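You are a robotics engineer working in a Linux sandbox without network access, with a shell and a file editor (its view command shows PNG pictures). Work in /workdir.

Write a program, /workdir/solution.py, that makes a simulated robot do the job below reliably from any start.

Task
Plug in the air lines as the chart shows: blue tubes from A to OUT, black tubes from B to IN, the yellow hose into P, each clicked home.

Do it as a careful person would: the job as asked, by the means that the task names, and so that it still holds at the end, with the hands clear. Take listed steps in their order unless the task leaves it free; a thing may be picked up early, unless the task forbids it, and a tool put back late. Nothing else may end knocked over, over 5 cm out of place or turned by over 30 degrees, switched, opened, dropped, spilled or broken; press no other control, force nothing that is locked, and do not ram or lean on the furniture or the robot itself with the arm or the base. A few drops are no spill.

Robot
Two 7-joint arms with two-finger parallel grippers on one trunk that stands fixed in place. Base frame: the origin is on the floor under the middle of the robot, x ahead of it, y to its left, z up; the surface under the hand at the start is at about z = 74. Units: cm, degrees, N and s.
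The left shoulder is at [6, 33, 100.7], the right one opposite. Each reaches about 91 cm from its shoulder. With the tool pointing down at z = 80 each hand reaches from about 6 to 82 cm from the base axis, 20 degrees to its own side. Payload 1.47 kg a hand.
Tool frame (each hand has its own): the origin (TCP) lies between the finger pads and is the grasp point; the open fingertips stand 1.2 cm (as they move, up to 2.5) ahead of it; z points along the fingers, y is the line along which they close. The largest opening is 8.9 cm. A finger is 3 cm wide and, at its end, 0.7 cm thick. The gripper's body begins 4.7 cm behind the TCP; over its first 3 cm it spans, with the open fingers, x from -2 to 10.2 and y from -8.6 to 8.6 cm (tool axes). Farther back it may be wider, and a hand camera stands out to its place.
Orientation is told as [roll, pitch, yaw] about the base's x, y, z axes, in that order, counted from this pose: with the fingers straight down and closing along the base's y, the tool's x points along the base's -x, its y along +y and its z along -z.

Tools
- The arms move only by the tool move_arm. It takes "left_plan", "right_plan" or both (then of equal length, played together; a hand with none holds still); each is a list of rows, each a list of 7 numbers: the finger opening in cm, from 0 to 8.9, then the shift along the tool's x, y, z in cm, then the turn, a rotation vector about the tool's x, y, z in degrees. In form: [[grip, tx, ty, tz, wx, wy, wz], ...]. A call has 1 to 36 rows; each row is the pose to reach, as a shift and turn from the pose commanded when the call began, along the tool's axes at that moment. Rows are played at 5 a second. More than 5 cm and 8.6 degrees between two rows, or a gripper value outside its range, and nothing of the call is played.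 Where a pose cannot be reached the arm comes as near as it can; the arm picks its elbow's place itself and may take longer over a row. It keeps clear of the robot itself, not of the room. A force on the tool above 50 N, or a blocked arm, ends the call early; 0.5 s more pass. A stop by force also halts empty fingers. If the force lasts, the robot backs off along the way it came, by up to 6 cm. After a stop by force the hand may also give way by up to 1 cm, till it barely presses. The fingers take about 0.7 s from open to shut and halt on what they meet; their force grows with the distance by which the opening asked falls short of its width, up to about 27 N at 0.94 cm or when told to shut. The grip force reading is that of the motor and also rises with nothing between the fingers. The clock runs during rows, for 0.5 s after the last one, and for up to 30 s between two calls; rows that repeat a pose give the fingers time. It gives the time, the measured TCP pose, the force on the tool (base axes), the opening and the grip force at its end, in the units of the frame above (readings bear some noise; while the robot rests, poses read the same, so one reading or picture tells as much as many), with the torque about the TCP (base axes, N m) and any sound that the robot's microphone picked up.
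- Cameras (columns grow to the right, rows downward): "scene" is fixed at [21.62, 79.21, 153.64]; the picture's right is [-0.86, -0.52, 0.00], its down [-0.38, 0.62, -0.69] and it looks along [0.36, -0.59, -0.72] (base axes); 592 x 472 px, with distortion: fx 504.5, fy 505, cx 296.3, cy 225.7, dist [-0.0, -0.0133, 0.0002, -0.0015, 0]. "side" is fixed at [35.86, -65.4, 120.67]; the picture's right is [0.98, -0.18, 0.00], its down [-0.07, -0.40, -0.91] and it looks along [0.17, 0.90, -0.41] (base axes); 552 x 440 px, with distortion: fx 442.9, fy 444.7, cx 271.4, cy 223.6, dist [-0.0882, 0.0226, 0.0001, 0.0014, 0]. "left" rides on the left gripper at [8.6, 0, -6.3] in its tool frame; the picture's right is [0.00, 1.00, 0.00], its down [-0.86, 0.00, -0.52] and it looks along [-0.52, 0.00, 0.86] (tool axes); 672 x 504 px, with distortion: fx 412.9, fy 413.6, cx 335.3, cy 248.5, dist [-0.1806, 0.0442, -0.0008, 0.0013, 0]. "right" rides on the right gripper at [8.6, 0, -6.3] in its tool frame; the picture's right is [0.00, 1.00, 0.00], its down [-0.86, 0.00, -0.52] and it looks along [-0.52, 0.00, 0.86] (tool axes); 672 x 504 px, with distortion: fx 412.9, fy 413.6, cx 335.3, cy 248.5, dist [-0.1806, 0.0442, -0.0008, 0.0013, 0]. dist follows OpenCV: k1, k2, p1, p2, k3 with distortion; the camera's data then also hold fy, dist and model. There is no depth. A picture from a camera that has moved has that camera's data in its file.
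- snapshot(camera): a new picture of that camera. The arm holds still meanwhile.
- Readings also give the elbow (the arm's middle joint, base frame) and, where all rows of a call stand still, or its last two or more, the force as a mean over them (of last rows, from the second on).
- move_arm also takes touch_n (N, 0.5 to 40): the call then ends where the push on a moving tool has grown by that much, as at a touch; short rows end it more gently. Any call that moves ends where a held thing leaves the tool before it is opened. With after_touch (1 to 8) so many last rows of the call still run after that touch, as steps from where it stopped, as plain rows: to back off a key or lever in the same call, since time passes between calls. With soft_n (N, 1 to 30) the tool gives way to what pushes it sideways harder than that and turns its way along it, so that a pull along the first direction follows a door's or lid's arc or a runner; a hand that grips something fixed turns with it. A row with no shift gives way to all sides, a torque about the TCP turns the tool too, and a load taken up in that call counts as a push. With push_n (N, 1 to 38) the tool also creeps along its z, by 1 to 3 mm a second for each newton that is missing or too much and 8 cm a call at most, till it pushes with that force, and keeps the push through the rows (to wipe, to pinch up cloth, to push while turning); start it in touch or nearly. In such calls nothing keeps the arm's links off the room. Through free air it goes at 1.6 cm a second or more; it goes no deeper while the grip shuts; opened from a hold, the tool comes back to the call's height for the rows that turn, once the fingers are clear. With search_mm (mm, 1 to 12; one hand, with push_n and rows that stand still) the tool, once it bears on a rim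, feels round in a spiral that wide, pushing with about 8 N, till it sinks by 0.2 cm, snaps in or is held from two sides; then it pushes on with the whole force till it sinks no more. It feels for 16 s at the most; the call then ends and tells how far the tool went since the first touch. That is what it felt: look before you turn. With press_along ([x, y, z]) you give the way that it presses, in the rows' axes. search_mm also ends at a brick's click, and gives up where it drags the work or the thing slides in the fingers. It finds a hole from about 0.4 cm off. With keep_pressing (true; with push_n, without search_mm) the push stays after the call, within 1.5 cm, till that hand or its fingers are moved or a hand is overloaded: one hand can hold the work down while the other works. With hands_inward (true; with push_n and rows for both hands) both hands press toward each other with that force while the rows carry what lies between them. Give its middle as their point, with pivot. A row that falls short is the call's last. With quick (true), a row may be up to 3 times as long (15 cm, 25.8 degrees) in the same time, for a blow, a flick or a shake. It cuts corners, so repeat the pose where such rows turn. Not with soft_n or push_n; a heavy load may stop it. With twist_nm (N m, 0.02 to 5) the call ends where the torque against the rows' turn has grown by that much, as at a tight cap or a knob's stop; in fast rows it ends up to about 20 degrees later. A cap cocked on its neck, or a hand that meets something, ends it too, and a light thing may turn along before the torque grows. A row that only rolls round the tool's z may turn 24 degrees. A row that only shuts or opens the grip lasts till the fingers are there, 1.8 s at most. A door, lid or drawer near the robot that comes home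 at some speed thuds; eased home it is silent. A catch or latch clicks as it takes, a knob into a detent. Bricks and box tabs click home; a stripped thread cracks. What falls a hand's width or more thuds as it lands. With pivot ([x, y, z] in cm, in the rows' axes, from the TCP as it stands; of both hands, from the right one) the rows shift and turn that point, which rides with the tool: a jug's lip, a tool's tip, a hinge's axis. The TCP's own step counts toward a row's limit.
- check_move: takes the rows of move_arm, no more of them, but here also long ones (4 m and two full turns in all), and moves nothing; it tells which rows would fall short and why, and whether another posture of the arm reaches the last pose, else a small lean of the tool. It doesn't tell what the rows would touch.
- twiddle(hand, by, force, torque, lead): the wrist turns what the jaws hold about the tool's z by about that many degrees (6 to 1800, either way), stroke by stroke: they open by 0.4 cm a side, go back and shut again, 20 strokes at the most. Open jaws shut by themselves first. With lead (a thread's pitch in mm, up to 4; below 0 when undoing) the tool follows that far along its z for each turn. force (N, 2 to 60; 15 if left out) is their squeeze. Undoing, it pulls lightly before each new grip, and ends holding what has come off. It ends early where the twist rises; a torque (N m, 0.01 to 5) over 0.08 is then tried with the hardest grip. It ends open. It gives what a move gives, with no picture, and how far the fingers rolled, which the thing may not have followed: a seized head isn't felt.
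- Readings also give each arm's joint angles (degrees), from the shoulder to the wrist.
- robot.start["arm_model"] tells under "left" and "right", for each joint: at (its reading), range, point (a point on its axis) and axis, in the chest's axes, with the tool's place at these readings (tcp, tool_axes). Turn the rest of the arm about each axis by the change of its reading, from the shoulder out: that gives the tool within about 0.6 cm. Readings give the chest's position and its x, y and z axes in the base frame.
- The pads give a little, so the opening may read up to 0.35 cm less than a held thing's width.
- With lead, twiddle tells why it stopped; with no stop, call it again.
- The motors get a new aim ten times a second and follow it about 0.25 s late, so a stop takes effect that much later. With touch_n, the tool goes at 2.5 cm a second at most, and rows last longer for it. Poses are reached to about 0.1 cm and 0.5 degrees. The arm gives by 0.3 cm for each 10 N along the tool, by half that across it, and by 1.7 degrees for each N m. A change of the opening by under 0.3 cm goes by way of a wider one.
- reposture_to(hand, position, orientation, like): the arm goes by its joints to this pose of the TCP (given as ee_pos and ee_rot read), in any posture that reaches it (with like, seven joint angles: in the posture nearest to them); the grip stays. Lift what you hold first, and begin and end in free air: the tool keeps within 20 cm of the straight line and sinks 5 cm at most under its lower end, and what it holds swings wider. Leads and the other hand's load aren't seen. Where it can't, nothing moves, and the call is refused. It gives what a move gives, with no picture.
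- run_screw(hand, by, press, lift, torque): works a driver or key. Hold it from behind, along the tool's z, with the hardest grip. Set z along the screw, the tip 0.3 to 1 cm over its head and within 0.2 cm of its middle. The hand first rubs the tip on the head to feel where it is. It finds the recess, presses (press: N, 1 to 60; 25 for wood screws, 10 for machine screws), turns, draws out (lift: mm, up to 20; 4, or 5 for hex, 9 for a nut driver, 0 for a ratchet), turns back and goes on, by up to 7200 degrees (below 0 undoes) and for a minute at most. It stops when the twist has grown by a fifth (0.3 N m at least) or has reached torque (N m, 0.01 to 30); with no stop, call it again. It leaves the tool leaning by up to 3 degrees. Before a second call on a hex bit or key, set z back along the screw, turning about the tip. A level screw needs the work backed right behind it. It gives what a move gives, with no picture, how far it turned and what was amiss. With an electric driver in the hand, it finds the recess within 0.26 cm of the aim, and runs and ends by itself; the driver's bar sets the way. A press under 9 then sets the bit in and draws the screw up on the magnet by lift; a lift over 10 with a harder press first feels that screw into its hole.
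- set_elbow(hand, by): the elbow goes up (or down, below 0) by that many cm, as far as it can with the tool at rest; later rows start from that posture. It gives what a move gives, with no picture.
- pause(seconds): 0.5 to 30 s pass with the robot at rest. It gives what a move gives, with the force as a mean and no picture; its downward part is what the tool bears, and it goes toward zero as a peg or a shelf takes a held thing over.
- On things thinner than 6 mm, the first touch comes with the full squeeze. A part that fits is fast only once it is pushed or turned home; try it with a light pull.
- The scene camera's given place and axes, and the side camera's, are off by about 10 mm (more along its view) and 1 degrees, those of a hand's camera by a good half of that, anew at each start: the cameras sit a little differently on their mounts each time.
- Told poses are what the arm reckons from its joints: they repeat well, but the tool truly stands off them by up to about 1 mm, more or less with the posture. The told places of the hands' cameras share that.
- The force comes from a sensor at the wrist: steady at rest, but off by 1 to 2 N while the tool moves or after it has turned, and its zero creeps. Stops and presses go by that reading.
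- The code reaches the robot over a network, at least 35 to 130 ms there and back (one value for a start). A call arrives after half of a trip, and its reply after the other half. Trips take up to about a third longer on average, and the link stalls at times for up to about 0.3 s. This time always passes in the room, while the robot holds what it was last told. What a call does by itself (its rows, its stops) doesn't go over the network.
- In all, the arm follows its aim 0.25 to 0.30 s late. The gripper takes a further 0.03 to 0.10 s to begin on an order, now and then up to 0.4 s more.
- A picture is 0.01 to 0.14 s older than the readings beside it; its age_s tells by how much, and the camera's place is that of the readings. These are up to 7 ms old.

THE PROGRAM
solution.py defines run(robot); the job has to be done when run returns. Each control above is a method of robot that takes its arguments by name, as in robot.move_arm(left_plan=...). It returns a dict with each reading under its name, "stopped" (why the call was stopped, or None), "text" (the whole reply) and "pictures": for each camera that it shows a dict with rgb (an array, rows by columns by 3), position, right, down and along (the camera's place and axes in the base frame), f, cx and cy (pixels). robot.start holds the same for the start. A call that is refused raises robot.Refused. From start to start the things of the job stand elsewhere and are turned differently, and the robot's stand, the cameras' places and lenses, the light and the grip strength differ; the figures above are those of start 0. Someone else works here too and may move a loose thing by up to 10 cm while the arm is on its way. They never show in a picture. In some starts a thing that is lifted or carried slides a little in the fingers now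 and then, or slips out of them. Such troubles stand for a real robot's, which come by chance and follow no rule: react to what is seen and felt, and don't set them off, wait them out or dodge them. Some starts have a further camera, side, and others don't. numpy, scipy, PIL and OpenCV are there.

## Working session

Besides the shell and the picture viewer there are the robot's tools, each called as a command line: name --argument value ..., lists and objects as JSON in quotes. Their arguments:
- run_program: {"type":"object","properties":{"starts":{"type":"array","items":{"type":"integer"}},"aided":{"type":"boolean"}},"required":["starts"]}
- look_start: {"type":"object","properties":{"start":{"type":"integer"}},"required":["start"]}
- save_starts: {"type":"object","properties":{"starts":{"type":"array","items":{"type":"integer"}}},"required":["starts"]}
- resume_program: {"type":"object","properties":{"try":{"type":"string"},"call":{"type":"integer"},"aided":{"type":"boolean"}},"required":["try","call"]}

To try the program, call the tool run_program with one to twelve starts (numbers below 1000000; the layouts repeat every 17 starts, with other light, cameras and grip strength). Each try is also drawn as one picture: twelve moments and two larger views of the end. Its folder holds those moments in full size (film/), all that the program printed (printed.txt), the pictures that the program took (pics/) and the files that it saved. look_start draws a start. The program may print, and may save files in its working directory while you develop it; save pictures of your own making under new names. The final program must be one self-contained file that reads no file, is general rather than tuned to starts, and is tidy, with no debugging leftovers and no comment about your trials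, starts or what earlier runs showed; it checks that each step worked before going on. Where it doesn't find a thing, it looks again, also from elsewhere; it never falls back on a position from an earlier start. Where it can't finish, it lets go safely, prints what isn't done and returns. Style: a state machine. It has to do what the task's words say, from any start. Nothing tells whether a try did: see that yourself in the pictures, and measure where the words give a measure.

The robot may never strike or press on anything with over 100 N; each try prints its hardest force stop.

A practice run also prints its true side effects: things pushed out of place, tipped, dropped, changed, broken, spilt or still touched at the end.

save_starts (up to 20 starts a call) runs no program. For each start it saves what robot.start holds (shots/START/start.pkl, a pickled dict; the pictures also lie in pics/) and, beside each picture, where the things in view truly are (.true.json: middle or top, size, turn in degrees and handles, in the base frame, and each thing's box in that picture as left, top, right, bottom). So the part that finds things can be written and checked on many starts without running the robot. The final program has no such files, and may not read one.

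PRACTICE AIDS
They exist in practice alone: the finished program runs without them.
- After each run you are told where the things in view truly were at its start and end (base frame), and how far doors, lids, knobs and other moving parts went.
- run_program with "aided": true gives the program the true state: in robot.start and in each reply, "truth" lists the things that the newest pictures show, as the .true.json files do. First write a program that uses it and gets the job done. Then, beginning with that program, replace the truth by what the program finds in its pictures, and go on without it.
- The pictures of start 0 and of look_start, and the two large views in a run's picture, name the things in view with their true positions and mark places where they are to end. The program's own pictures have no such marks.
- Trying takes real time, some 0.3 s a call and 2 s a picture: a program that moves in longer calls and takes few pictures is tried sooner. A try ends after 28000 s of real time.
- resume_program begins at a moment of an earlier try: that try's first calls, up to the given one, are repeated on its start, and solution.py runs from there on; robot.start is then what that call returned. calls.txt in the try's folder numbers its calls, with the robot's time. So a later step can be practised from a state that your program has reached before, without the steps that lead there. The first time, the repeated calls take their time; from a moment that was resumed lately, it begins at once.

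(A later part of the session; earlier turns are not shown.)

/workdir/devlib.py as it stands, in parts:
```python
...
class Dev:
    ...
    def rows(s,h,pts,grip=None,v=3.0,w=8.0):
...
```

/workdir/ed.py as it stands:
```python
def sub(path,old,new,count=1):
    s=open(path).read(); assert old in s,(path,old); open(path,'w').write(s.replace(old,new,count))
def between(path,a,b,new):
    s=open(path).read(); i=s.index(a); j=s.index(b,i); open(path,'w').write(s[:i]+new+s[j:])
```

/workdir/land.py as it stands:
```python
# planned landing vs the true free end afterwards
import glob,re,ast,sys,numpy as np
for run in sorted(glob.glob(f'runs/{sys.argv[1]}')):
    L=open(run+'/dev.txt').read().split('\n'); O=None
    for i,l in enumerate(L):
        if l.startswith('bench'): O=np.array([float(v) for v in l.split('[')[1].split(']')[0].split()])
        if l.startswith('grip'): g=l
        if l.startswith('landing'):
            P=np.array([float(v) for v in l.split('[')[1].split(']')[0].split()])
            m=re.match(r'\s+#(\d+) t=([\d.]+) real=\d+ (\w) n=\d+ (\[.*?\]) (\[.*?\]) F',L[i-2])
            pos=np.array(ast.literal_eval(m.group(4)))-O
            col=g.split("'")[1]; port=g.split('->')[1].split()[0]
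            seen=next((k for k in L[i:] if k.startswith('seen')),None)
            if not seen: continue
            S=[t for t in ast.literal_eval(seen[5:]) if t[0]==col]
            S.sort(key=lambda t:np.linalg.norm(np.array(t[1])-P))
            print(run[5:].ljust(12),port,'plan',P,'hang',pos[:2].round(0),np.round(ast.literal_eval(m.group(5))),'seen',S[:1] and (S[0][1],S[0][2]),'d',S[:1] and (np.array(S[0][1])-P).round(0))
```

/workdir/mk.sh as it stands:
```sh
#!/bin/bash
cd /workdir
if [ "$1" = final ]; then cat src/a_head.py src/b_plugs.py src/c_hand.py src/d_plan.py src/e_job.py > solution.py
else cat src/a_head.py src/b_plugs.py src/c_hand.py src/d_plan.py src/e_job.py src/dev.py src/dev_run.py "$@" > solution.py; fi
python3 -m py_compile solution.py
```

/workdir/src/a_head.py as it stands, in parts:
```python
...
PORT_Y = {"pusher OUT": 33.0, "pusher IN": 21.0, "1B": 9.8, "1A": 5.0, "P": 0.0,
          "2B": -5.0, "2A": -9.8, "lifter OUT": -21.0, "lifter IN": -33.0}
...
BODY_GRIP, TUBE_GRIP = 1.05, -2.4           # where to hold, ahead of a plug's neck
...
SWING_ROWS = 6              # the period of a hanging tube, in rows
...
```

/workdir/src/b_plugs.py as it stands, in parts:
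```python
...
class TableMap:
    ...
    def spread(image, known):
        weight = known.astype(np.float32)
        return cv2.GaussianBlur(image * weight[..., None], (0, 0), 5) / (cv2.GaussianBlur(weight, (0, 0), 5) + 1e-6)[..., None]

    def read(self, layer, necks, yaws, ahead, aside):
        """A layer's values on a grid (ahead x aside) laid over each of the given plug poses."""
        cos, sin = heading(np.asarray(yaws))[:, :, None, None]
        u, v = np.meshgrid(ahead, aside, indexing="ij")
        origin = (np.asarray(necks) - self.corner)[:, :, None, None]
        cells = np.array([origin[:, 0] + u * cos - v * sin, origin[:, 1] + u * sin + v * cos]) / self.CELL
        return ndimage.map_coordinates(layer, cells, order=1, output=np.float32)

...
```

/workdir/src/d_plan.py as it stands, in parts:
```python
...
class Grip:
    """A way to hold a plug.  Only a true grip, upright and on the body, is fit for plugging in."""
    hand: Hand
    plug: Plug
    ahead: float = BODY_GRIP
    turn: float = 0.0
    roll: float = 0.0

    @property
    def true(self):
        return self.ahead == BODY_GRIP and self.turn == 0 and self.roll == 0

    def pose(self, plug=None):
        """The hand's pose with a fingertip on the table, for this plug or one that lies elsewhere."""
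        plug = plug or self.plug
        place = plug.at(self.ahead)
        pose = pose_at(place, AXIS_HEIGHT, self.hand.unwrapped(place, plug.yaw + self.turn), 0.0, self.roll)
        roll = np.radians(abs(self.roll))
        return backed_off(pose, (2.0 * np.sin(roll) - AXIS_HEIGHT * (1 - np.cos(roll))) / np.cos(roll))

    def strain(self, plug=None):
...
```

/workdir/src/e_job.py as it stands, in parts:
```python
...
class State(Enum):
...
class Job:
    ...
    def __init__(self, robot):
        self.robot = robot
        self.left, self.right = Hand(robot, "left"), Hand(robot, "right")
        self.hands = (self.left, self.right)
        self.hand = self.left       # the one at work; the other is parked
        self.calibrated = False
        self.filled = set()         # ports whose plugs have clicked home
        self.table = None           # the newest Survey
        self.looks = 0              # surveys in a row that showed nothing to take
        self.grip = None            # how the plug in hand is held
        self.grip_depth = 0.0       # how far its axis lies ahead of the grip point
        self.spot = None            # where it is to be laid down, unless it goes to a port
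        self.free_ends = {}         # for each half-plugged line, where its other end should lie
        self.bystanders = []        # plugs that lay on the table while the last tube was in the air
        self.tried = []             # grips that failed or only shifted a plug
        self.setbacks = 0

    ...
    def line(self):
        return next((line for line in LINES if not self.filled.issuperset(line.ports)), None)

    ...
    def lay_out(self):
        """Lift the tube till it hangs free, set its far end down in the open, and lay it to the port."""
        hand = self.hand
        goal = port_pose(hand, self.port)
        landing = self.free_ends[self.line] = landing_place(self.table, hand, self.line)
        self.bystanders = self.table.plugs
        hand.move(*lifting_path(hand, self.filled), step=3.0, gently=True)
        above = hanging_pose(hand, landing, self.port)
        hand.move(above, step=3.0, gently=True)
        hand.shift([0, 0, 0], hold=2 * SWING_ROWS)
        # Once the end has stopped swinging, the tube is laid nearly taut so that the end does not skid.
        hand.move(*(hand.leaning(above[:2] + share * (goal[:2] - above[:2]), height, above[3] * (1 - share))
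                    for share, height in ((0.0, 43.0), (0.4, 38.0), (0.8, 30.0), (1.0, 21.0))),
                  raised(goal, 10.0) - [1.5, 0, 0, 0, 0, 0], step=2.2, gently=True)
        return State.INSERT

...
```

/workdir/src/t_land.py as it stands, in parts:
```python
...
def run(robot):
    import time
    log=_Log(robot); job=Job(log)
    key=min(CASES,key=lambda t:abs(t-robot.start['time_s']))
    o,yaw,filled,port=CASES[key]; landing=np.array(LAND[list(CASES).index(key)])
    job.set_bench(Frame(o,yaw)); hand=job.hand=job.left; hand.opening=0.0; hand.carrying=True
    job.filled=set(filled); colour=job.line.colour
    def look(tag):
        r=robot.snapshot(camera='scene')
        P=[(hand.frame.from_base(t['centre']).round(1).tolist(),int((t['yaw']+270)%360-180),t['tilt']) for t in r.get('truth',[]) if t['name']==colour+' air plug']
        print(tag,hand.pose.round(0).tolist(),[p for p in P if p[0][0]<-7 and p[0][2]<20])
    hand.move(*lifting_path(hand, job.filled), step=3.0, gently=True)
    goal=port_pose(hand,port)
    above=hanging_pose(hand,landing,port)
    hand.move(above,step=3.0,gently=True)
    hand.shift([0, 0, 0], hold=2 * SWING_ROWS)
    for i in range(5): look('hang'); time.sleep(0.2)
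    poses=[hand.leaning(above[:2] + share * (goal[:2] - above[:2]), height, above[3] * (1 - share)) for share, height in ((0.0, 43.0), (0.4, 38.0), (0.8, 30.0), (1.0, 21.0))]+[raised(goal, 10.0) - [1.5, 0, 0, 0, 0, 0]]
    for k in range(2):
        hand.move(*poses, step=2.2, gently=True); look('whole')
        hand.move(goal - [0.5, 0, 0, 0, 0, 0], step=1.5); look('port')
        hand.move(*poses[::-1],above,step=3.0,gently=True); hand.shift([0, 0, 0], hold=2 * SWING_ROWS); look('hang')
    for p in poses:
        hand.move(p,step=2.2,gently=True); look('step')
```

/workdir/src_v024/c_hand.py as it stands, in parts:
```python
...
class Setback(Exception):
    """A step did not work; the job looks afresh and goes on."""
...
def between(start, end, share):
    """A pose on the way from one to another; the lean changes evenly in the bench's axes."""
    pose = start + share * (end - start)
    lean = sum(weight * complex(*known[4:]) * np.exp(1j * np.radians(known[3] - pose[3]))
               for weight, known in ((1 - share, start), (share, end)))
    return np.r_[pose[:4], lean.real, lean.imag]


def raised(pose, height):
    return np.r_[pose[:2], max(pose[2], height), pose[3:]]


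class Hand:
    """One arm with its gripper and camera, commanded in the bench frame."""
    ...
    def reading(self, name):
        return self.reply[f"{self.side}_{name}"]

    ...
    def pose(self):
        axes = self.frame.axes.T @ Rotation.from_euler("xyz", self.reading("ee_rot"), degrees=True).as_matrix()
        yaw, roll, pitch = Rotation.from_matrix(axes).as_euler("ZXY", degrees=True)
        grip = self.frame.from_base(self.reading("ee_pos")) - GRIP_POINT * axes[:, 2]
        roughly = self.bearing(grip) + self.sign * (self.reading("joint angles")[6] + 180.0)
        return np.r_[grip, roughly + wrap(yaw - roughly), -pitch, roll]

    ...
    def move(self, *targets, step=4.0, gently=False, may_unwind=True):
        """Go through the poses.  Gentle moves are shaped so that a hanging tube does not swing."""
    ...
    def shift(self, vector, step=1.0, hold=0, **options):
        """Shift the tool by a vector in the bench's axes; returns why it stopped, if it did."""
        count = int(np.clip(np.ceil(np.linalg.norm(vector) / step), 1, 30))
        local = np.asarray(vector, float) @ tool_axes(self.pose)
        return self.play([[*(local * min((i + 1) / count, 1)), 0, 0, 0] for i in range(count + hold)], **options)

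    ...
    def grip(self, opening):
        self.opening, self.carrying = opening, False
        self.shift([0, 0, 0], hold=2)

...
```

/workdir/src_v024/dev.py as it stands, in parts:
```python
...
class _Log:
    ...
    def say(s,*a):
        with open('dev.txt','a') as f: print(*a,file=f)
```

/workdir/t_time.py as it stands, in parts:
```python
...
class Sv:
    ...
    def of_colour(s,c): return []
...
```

View /workdir/runs/031_start103/film.png

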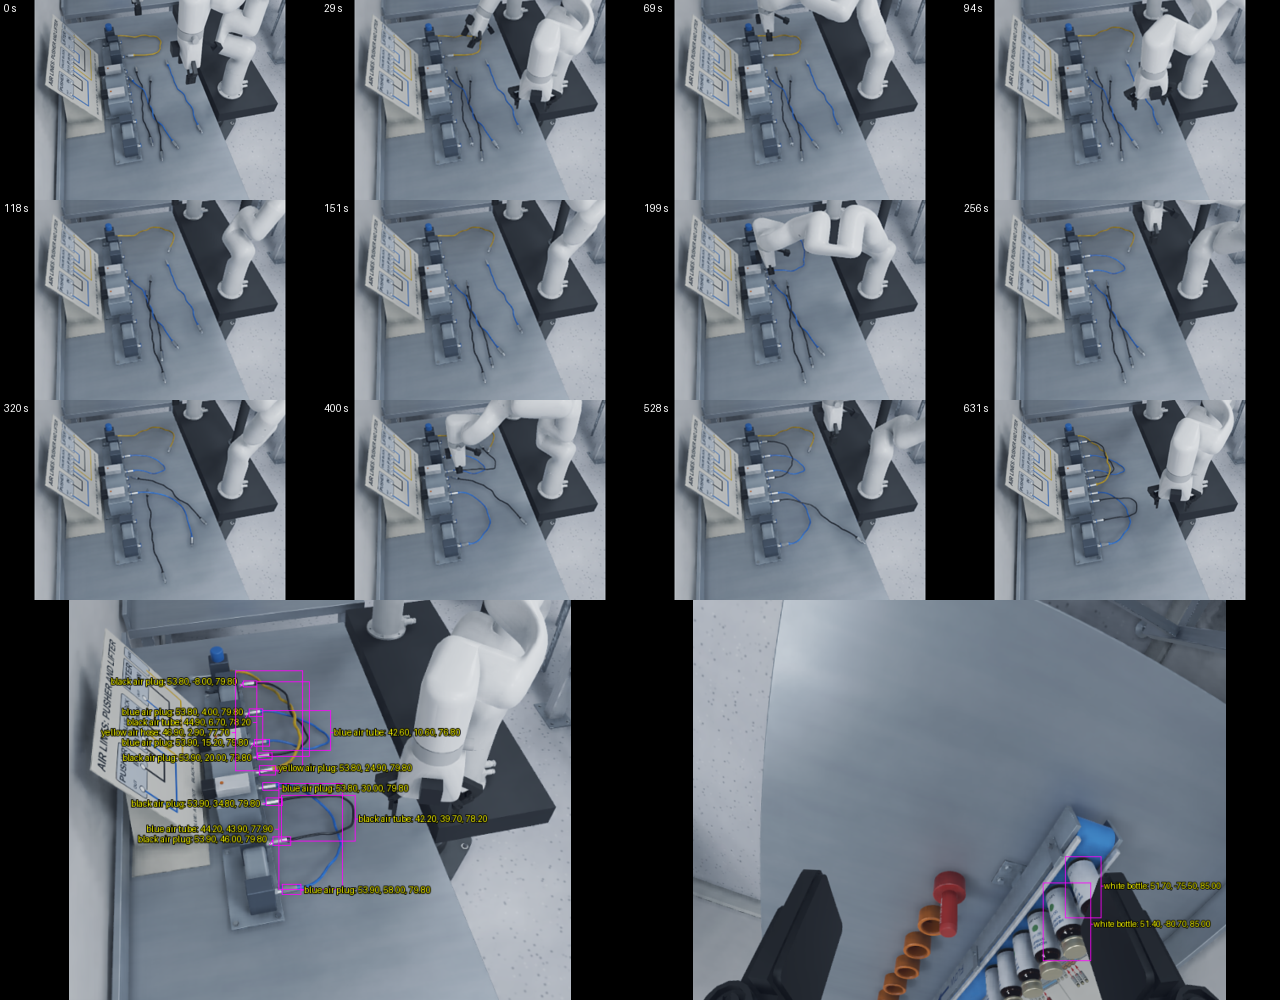

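```bash
cd /workdir && grep -n -A16 "def lay_out" src_v024/e_job.py; python3 land.py '024*' | awk '{print $1,$2,$(NF-2),$(NF-1),$NF}' | head -60
```

```text
288:    def lay_out(self):
289-        """Lift the tube till it hangs free, set its far end down in the open, and lay it to the port."""
290-        hand = self.hand
291-        start, goal = hand.pose, port_pose(hand, self.port)
292-        landing = self.free_ends[self.line] = landing_place(self.table, hand, self.line)
293-        self.bystanders = self.table.plugs
294-        # Under a finished loop the tube is drawn out lengthways; otherwise it is peeled off the table.
295-        top = np.clip(start[:2] + (12.0 if self.filled else -26.0) * heading(start[3]), (-22.0, -12.0), (-14.0, 56.0))
296-        shares = (0.0, 0.8, 1.0, 1.0) if self.filled else (0.0, 0.15, 0.55, 1.0)
297-        hand.move(*(hand.leaning(start[:2] + share * (top - start[:2]), height, start[3])
298-                    for share, height in zip(shares, (3.0, 15.0, 32.0, HANG_HEIGHT))), step=3.0, gently=True)
299-        above = hanging_pose(hand, landing, self.port)
300-        hand.move(above, step=3.0, gently=True)
301-        hand.move(*(hand.leaning(above[:2] + share * (goal[:2] - above[:2]), height, above[3] * (1 - share))
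302-                    for share, height in ((0.0, 40.0), (0.35, 29.0), (0.75, 17.0))),
303-                  raised(goal, 10.0) - [1.5, 0, 0, 0, 0, 0], step=2.2, gently=True)
304-        return State.INSERT
024_start12 2A [ 3. -2.]
024_start12 1A d [1. 0.]
024_start12 2B d [1. 0.]
024_start21 2A [ 2. -3.]
024_start21 1A d [-5. 1.]
024_start21 2B [ 3. -1.]
024_start21 1B d [0. 0.]
024_start25 2A d [-5. -1.]
024_start25 1A d [2. 1.]
024_start25 2B d [3. 1.]
024_start25 1B d [3. 3.]
024_start27 2A [ 1. -2.]
024_start27 1A d [9. 1.]
024_start27 2B d [-0. 1.]
024_start27 1B d [2. 7.]
024_start29 2A d [-2. -2.]
024_start29 1A d [-1. 7.]
024_start29 2B d [-2. -2.]
024_start29 1B d [2. 3.]
024_start46 2A [ 1. -2.]
024_start46 1A d [-1. -0.]
024_start46 2B d [-2. -2.]
```

```bash
cd /workdir && python3 - <<'EOF'
from ed import *
sub('src/c_hand.py','''def raised(pose, height):
    return np.r_[pose[:2], max(pose[2], height), pose[3:]]
''','''def at_height(pose, height):
    return np.r_[pose[:2], height, pose[3:]]


def raised(pose, height):
    return at_height(pose, max(pose[2], height))
''')
sub('src/e_job.py','''        self.bystanders = self.table.plugs
''','''        alike = self.table.of_colour(self.line.colour)
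        self.bystanders = [plug for plug in alike if plug is not self.grip.plug] if len(alike) > 2 else []
''')
sub('src/e_job.py',"# plugs that lay on the table while the last tube was in the air","# plugs that may belong to the other tube of the colour in work")
s=open('src/t_land.py').read()
i=s.index("    hand.shift([0, 0, 0], hold=2 * SWING_ROWS)\n    for i in range(5)")
s=s[:i]+'''    PATHS={'taut':((0.0, 43.0), (0.4, 38.0), (0.8, 30.0), (1.0, 21.0)),'mid':((0.0, 42.0), (0.4, 35.0), (0.8, 24.0), (0.95, 16.0)),'low':((0.0, 41.0), (0.4, 32.0), (0.75, 21.0), (0.9, 14.0))}
    for k in range(3):
        for name,path in PATHS.items():
            poses=[at_height(between(above,goal,s),z) for s,z in path]+[raised(goal, 10.0) - [1.5, 0, 0, 0, 0, 0]]
            hand.shift([0, 0, 0], hold=2 * SWING_ROWS+2*k)
            hand.move(*poses, step=2.2, gently=True)
            hand.move(goal - [0.5, 0, 0, 0, 0, 0], step=1.5); look(name)
            hand.move(*poses[::-1],above,step=3.0,gently=True)
'''
s=s.replace("print(tag,hand.pose.round(0).tolist(),[p for p in P if p[0][0]<-7 and p[0][2]<20])","print(tag,landing,hand.reading('joint angles')[2],sorted([p for p in P if p[0][0]<-7 and p[0][2]<20],key=lambda p:np.linalg.norm(p[0][:2]-landing))[:1])")
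open('src/t_land.py','w').write(s)
EOF
./mk.sh src/t_land.py
```

```text
(no output)
```

resume_program --try "031_start115" --call 71 --aided true

```text
start 115: the program ran to its end; ended at 301 s after 47 calls; force stops 0; side effects: air blue tube0b is still touched; picture: runs/034_start115/film.png
truly, at the start (base frame, cm): blue air tube middle [43.4, 21.8, 74.4]; blue air plug middle [38.9, -0.1, 74.7], turned 168.0 degrees; blue air plug middle [48.0, 43.6, 74.7], turned -12.0 degrees; black air tube middle [44.2, 2.8, 74.4]; black air plug middle [40.3, -19.3, 74.7], turned 170.0 degrees; black air plug middle [47.8, 24.8, 74.7], turned -10.0 degrees; blue air tube middle [53.4, 17.0, 74.4]; blue air plug middle [53.3, -5.3, 74.7], turned -180.0 degrees; blue air plug middle [53.1, 39.4, 74.7], turned 0.0 degrees; black air tube middle [61.2, 23.7, 74.4]; black air plug middle [59.1, 1.4, 74.7], turned 174.0 degrees; black air plug middle [63.4, 45.9, 74.7], turned -6.0 degrees; yellow air hose middle [50.6, -32.6, 74.8]; yellow air plug middle [59.6, -22.8, 74.8], turned -83.0 degrees
truly, at the end (base frame, cm): blue air tube middle [45.7, -28.0, 105.9]; blue air plug middle [46.7, -25.4, 83.9], turned 124.0 degrees; blue air plug middle [50.0, -22.4, 123.1], turned -35.0 degrees; black air tube middle [50.7, 28.0, 74.4]; black air plug middle [46.2, 6.1, 74.7], turned 167.0 degrees; black air plug middle [53.4, 50.1, 74.7], turned -3.0 degrees; blue air tube middle [53.4, 17.0, 74.4]; blue air plug middle [53.3, -5.3, 74.7], turned -180.0 degrees; blue air plug middle [53.1, 39.4, 74.7], turned 0.0 degrees; black air tube middle [61.2, 23.7, 74.4]; black air plug middle [59.1, 1.4, 74.7], turned 174.0 degrees; black air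 plug middle [63.4, 45.9, 74.7], turned -6.0 degrees; yellow air hose middle [45.5, -34.4, 74.8]; yellow air plug middle [37.1, -15.4, 74.8], turned -8.0 degrees
taut [-22.4 -36. ] 25.2 [([-22.3, -38.7, 0.7], -76, 90)]
mid [-22.4 -36. ] 25.8 [([-24.6, -38.1, 0.7], -82, 90)]
low [-22.4 -36. ] 24.2 [([-25.5, -40.5, 0.7], -90, 90)]
taut [-22.4 -36. ] 25.4 [([-23.3, -38.7, 0.7], -81, 90)]
mid [-22.4 -36. ] 25.5 [([-25.7, -39.4, 0.7], -91, 90)]
low [-22.4 -36. ] 24.4 [([-24.6, -41.6, 0.7], -89, 90)]
taut [-22.4 -36. ] 25.6 [([-26.9, -37.9, 0.7], -90, 90)]
mid [-22.4 -36. ] 23.2 [([-24.4, -39.1, 0.7], -86, 90)]
low [-22.4 -36. ] 24.5 [([-25.4, -40.6, 0.7], -91, 90)]
```

resume_program --try "031_start103" --call 239 --aided true

```text
start 103: the program ran to its end; ended at 652 s after 47 calls; force stops 0; side effects: air black tube0a is still touched; picture: runs/035_start103/film.png
truly, at the start (base frame, cm): blue air tube middle [30.3, 30.1, 74.4]; blue air plug middle [32.8, 7.9, 74.7], turned -174.0 degrees; blue air plug middle [27.8, 52.3, 74.7], turned 6.0 degrees; black air tube middle [46.2, 39.7, 74.7]; black air plug middle [43.6, 17.7, 74.7], turned 168.0 degrees; black air plug middle [47.2, 61.8, 74.7], turned -5.0 degrees; blue air tube middle [46.8, 36.4, 74.7]; blue air plug middle [53.7, 15.5, 74.7], turned -156.0 degrees; blue air plug middle [40.5, 57.8, 74.7], turned 21.0 degrees; black air tube middle [50.4, 31.9, 74.4]; black air plug middle [50.1, 9.6, 74.7], turned -179.0 degrees; black air plug middle [50.2, 54.2, 74.7], turned 2.0 degrees; yellow air hose middle [41.5, -10.6, 74.8]; yellow air plug middle [51.5, -1.8, 74.8], turned -97.0 degrees; air line chart middle [77.4, 23.9, 91.6], turned -91.0 degrees
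truly, at the end (base frame, cm): blue air tube middle [42.4, 10.5, 77.3]; blue air plug middle [53.8, 4.0, 79.8], turned -90.0 degrees; blue air plug middle [53.9, 15.2, 79.8], turned -90.0 degrees; black air tube middle [34.3, 62.5, 105.0]; black air plug middle [40.6, 67.9, 123.5], turned 107.0 degrees; black air plug middle [33.1, 61.8, 82.8], turned -56.0 degrees; blue air tube middle [44.2, 43.9, 77.9]; blue air plug middle [53.9, 58.0, 79.8], turned -91.0 degrees; blue air plug middle [53.8, 30.0, 79.8], turned -90.0 degrees; black air tube middle [44.3, 5.5, 78.6]; black air plug middle [53.8, -8.0, 79.8], turned -90.0 degrees; black air plug middle [53.9, 20.0, 79.8], turned -90.0 degrees; yellow air hose middle [35.7, -17.8, 74.8]; yellow air plug middle [29.2, -1.9, 74.8], turned -27.0 degrees; white bottle middle [51.7, -75.5, 85.0], turned -61.0 degrees; white bottle middle [51.4, -80.7, 85.0], turned -90.0 degrees
taut [-22.4  36. ] -108.6 [([-24.6, 38.7, 0.7], -96, 93)]
mid [-22.4  36. ] -107.7 [([-25.1, 38.4, 0.7], -95, 93)]
low [-22.4  36. ] -106.9 [([-25.2, 38.8, 0.6], -91, 90)]
taut [-22.4  36. ] -108.5 [([-25.2, 38.9, 0.6], -90, 90)]
mid [-22.4  36. ] -107.7 [([-25.4, 38.9, 0.6], -89, 90)]
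low [-22.4  36. ] -107.4 [([-25.1, 39.3, 0.6], -89, 90)]
taut [-22.4  36. ] -108.3 [([-24.8, 38.4, 0.6], -95, 90)]
mid [-22.4  36. ] -107.1 [([-25.6, 38.7, 0.6], -90, 90)]
low [-22.4  36. ] -106.8 [([-25.8, 39.1, 0.6], -86, 90)]
```

resume_program --try "031_start105" --call 115 --aided true

```text
start 105: the program ran to its end; ended at 419 s after 50 calls; force stops 0; side effects: air blue tube0b is still touched; picture: runs/036_start105/film.png
truly, at the start (base frame, cm): blue air tube middle [32.4, 32.5, 74.4]; blue air plug middle [35.3, 10.3, 74.7], turned -173.0 degrees; blue air plug middle [29.5, 54.7, 74.7], turned 7.0 degrees; black air tube middle [45.6, 44.4, 74.4]; black air plug middle [42.6, 22.3, 74.7], turned 173.0 degrees; black air plug middle [48.3, 66.6, 74.7], turned -7.0 degrees; blue air tube middle [47.5, 24.7, 74.4]; blue air plug middle [44.9, 2.6, 74.7], turned 173.0 degrees; blue air plug middle [49.7, 47.0, 74.7], turned -6.0 degrees; black air tube middle [56.7, 39.4, 74.4]; black air plug middle [58.4, 17.1, 74.7], turned -176.0 degrees; black air plug middle [55.0, 61.7, 74.7], turned 4.0 degrees; yellow air hose middle [44.8, -12.1, 74.8]; yellow air plug middle [51.6, 0.9, 74.8], turned -95.0 degrees
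truly, at the end (base frame, cm): blue air tube middle [38.3, 60.2, 104.2]; blue air plug middle [37.1, 60.2, 81.9], turned 115.0 degrees; blue air plug middle [44.7, 64.6, 123.4], turned -79.0 degrees; black air tube middle [45.6, 44.4, 74.4]; black air plug middle [42.6, 22.3, 74.7], turned 173.0 degrees; black air plug middle [48.3, 66.6, 74.7], turned -7.0 degrees; blue air tube middle [47.4, 9.2, 77.8]; blue air plug middle [58.7, 4.0, 79.8], turned -89.0 degrees; blue air plug middle [58.8, 15.2, 79.8], turned -90.0 degrees; black air tube middle [55.0, 43.1, 74.4]; black air plug middle [58.1, 21.0, 74.7], turned -171.0 degrees; black air plug middle [53.3, 65.4, 74.7], turned 0.0 degrees; yellow air hose middle [40.8, -18.6, 74.8]; yellow air plug middle [32.3, -2.5, 74.8], turned -36.0 degrees; white bottle middle [56.7, -75.5, 85.0], turned -61.0 degrees; white bottle middle [56.5, -80.7, 85.0], turned -90.0 degrees
taut [-24.1  33.7] -116.6 [([-25.7, 32.3, 0.7], 78, 90)]
mid [-24.1  33.7] -116.1 [([-20.5, 33.4, 0.7], 64, 90)]
low [-24.1  33.7] -116.7 [([-25.7, 32.8, 0.7], 78, 90)]
taut [-24.1  33.7] -117.5 [([-26.1, 32.9, 0.7], 80, 90)]
mid [-24.1  33.7] -116.6 [([-25.1, 32.3, 0.7], 75, 90)]
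low [-24.1  33.7] -113.9 [([-23.4, 31.0, 0.7], 67, 90)]
taut [-24.1  33.7] -116.6 [([-24.0, 32.8, 0.7], 73, 90)]
mid [-24.1  33.7] -115.9 [([-23.7, 32.7, 0.7], 73, 90)]
low [-24.1  33.7] -116.7 [([-23.1, 31.9, 0.7], 68, 90)]
```

resume_program --try "031_start111" --call 117 --aided true

```text
start 111: the program ran to its end; ended at 401 s after 47 calls; force stops 0; side effects: air blue tube0b is still touched; picture: runs/037_start111/film.png
truly, at the start (base frame, cm): blue air tube middle [32.6, 40.1, 74.4]; blue air plug middle [35.2, 17.8, 74.7], turned -173.0 degrees; blue air plug middle [30.1, 62.3, 74.7], turned 7.0 degrees; black air tube middle [38.6, 24.5, 74.4]; black air plug middle [38.5, 2.2, 74.7], turned 180.0 degrees; black air plug middle [38.5, 46.9, 74.7], turned 0.0 degrees; blue air tube middle [49.5, 43.4, 74.5]; blue air plug middle [50.7, 21.2, 74.8], turned -171.0 degrees; blue air plug middle [49.0, 65.8, 74.7], turned 0.0 degrees; black air tube middle [50.4, 31.3, 74.4]; black air plug middle [48.5, 9.1, 74.7], turned 176.0 degrees; black air plug middle [52.4, 53.6, 74.7], turned -5.0 degrees; yellow air hose middle [39.6, -13.1, 74.8]; yellow air plug middle [47.0, -4.5, 74.8], turned -93.0 degrees
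truly, at the end (base frame, cm): blue air tube middle [49.1, 59.7, 102.3]; blue air plug middle [48.6, 60.6, 79.9], turned 121.0 degrees; blue air plug middle [52.6, 62.8, 123.5], turned -95.0 degrees; black air tube middle [38.6, 44.9, 74.4]; black air plug middle [38.7, 22.5, 74.7], turned -179.0 degrees; black air plug middle [38.6, 67.3, 74.7], turned -1.0 degrees; blue air tube middle [42.5, 9.2, 77.6]; blue air plug middle [53.8, 4.0, 79.8], turned -90.0 degrees; blue air plug middle [53.9, 15.2, 79.8], turned -90.0 degrees; black air tube middle [50.3, 31.3, 74.4]; black air plug middle [48.5, 9.1, 74.7], turned 177.0 degrees; black air plug middle [52.4, 53.6, 74.7], turned -5.0 degrees; yellow air hose middle [35.3, -17.9, 74.8]; yellow air plug middle [27.7, -2.3, 74.8], turned -25.0 degrees; white bottle middle [51.7, -75.5, 85.0], turned -61.0 degrees; white bottle middle [51.4, -80.7, 85.0], turned -90.0 degrees
taut [-11.5  33. ] -111.8 [([-8.5, 32.2, 0.8], 45, 87)]
mid [-11.5  33. ] -107.5 [([-9.8, 30.6, 0.8], 38, 87)]
low [-11.5  33. ] -107.3 [([-7.4, 29.3, 0.7], 31, 88)]
taut [-11.5  33. ] -111.8 [([-7.3, 32.6, 0.7], 41, 88)]
mid [-11.5  33. ] -107.8 [([-8.3, 31.0, 0.8], 38, 88)]
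low [-11.5  33. ] -107.6 [([-8.4, 30.7, 0.7], 37, 88)]
taut [-11.5  33. ] -112.0 []
mid [-11.5  33. ] -108.2 []
low [-11.5  33. ] -107.9 []
```

```bash
cd /workdir && python3 - <<'EOF'
from ed import *
between('src/e_job.py',"        # Once the end has stopped swinging","        return State.INSERT\n\n    def carry",'''        # Once the end has stopped swinging, the hand comes down in an arc about it so that it does not skid.
        hand.move(*(at_height(between(above, goal, share), height)
                    for share, height in ((0.0, 42.0), (0.4, 35.0), (0.8, 24.0), (0.95, 16.0))),
                  raised(goal, 10.0) - [1.5, 0, 0, 0, 0, 0], step=2.2, gently=True)
''')
sub('src/b_plugs.py','''        return cv2.GaussianBlur(image * weight[..., None], (0, 0), 5) / (cv2.GaussianBlur(weight, (0, 0), 5) + 1e-6)[..., None]
''','''        total = cv2.GaussianBlur(weight, (0, 0), 5) + 1e-6
        return cv2.GaussianBlur(image * weight[..., None], (0, 0), 5) / total[..., None]
''')
EOF
./mk.sh final; awk 'length>120{print FILENAME": "FNR": "length}' solution.py; python3 -m pyflakes solution.py 2>&1 | head; python3 -m pycodestyle --max-line-length=120 solution.py 2>&1 | head -20; python3 - <<'EOF'
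import re,ast,collections
s=open('/workdir/solution.py').read()
names=collections.Counter(re.findall(r'[A-Za-z_]\w*',re.sub(r'#.*','',s)))
t=ast.parse(s)
defs=[n.name for n in ast.walk(t) if isinstance(n,(ast.FunctionDef,ast.ClassDef))]+[x.id for n in ast.walk(t) if isinstance(n,ast.Assign) for tt in n.targets for x in ast.walk(tt) if isinstance(x,ast.Name)]+[x.attr for n in ast.walk(t) if isinstance(n,ast.Assign) for tt in n.targets for x in ast.walk(tt) if isinstance(x,ast.Attribute)]
print(sorted({d for d in defs if names[d]<2}))
print([l for l in s.split('\n') if '.true' in l])
EOF
grep -n -B3 -A1 '^# -----' solution.py
```

```text
python3.13: No module named pyflakes
python3.13: No module named pycodestyle
['calibrate', 'carry', 'choose', 'find_bench', 'finish', 'insert', 'inspect', 'lay_out', 'pick', 'put_down', 'recover']
[]
128-        return cv2.remap(self.rgb, pixels, None, cv2.INTER_LINEAR).astype(np.float32), inside
129-
130-
131:# ---------------------------------------------------------------------------------------------
132-# Finding the ports
--
236-    return Frame(x[:3], x[3]), dict(zip(sides, x[4:16].reshape(2, 6) * mount_spread)), good
237-
238-
239:# ---------------------------------------------------------------------------------------------
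240-# Finding the plugs
--
399-        return rest
400-
401-
402:# ---------------------------------------------------------------------------------------------
403-# Moving a hand
--
614-        return TableMap(view, visible, middle, np.array(half_size, float))
615-
616-
617:# ---------------------------------------------------------------------------------------------
618-# Choosing grips and places
--
759-
760-
761-
762:# ---------------------------------------------------------------------------------------------
763-# The job
```

```bash
cd /workdir && python3 - <<'EOF'
from ed import *
sub('src/d_plan.py','''    @property
    def true(self):
        return self.ahead == BODY_GRIP and self.turn == 0 and self.roll == 0

''','')
s=open('src/d_plan.py').read().rstrip('\n')+'\n\n'; open('src/d_plan.py','w').write(s)
EOF
cat > src/t_drop.py <<'EOF'

# ---- harness: lets go of the held plug at two random moments, to exercise RECOVER
_run=run
def run(robot):
    rng=np.random.default_rng(int(abs(sum(robot.start['left_ee_pos'])*1000+sum(robot.start['right_ee_pos'])*77)))
    ports=set(rng.choice(list(PORT_Y),2,replace=False)); armed=[None]
    play=Hand.play
    def dropping(hand,rows,**kw):
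        if armed[0] is not None:
            armed[0]-=1
            if armed[0]<0:
                armed[0]=None; k=int(rng.integers(1,min(len(rows),28)+1))
                plan=[[0.0,*map(float,r)] for r in rows[:k]]+[[g,*map(float,rows[k-1])] for g in (3,3,3,0,0,0,0)]
                hand.reply=hand.robot.move_arm(**{hand.side+'_plan':plan})
                hand.robot.say('!! TEST DROP at',hand.pose.round(0).tolist()); print('TEST DROP at',hand.pose.round(0).tolist())
                raise Setback('stopped (test)')
        return play(hand,rows,**kw)
    Hand.play=dropping
    for name,n in (('lay_out',4),('carry',1)):
        def make(f,n):
            def g(job):
                if job.port in ports:
                    ports.remove(job.port); armed[0]=int(rng.integers(n)); print('test at',job.port)
                try: return f(job)
                finally: armed[0]=None
            return g
        setattr(Job,name,make(getattr(Job,name),n))
    _run(robot)
EOF
./mk.sh src/t_drop.py
```

```text
(no output)
```

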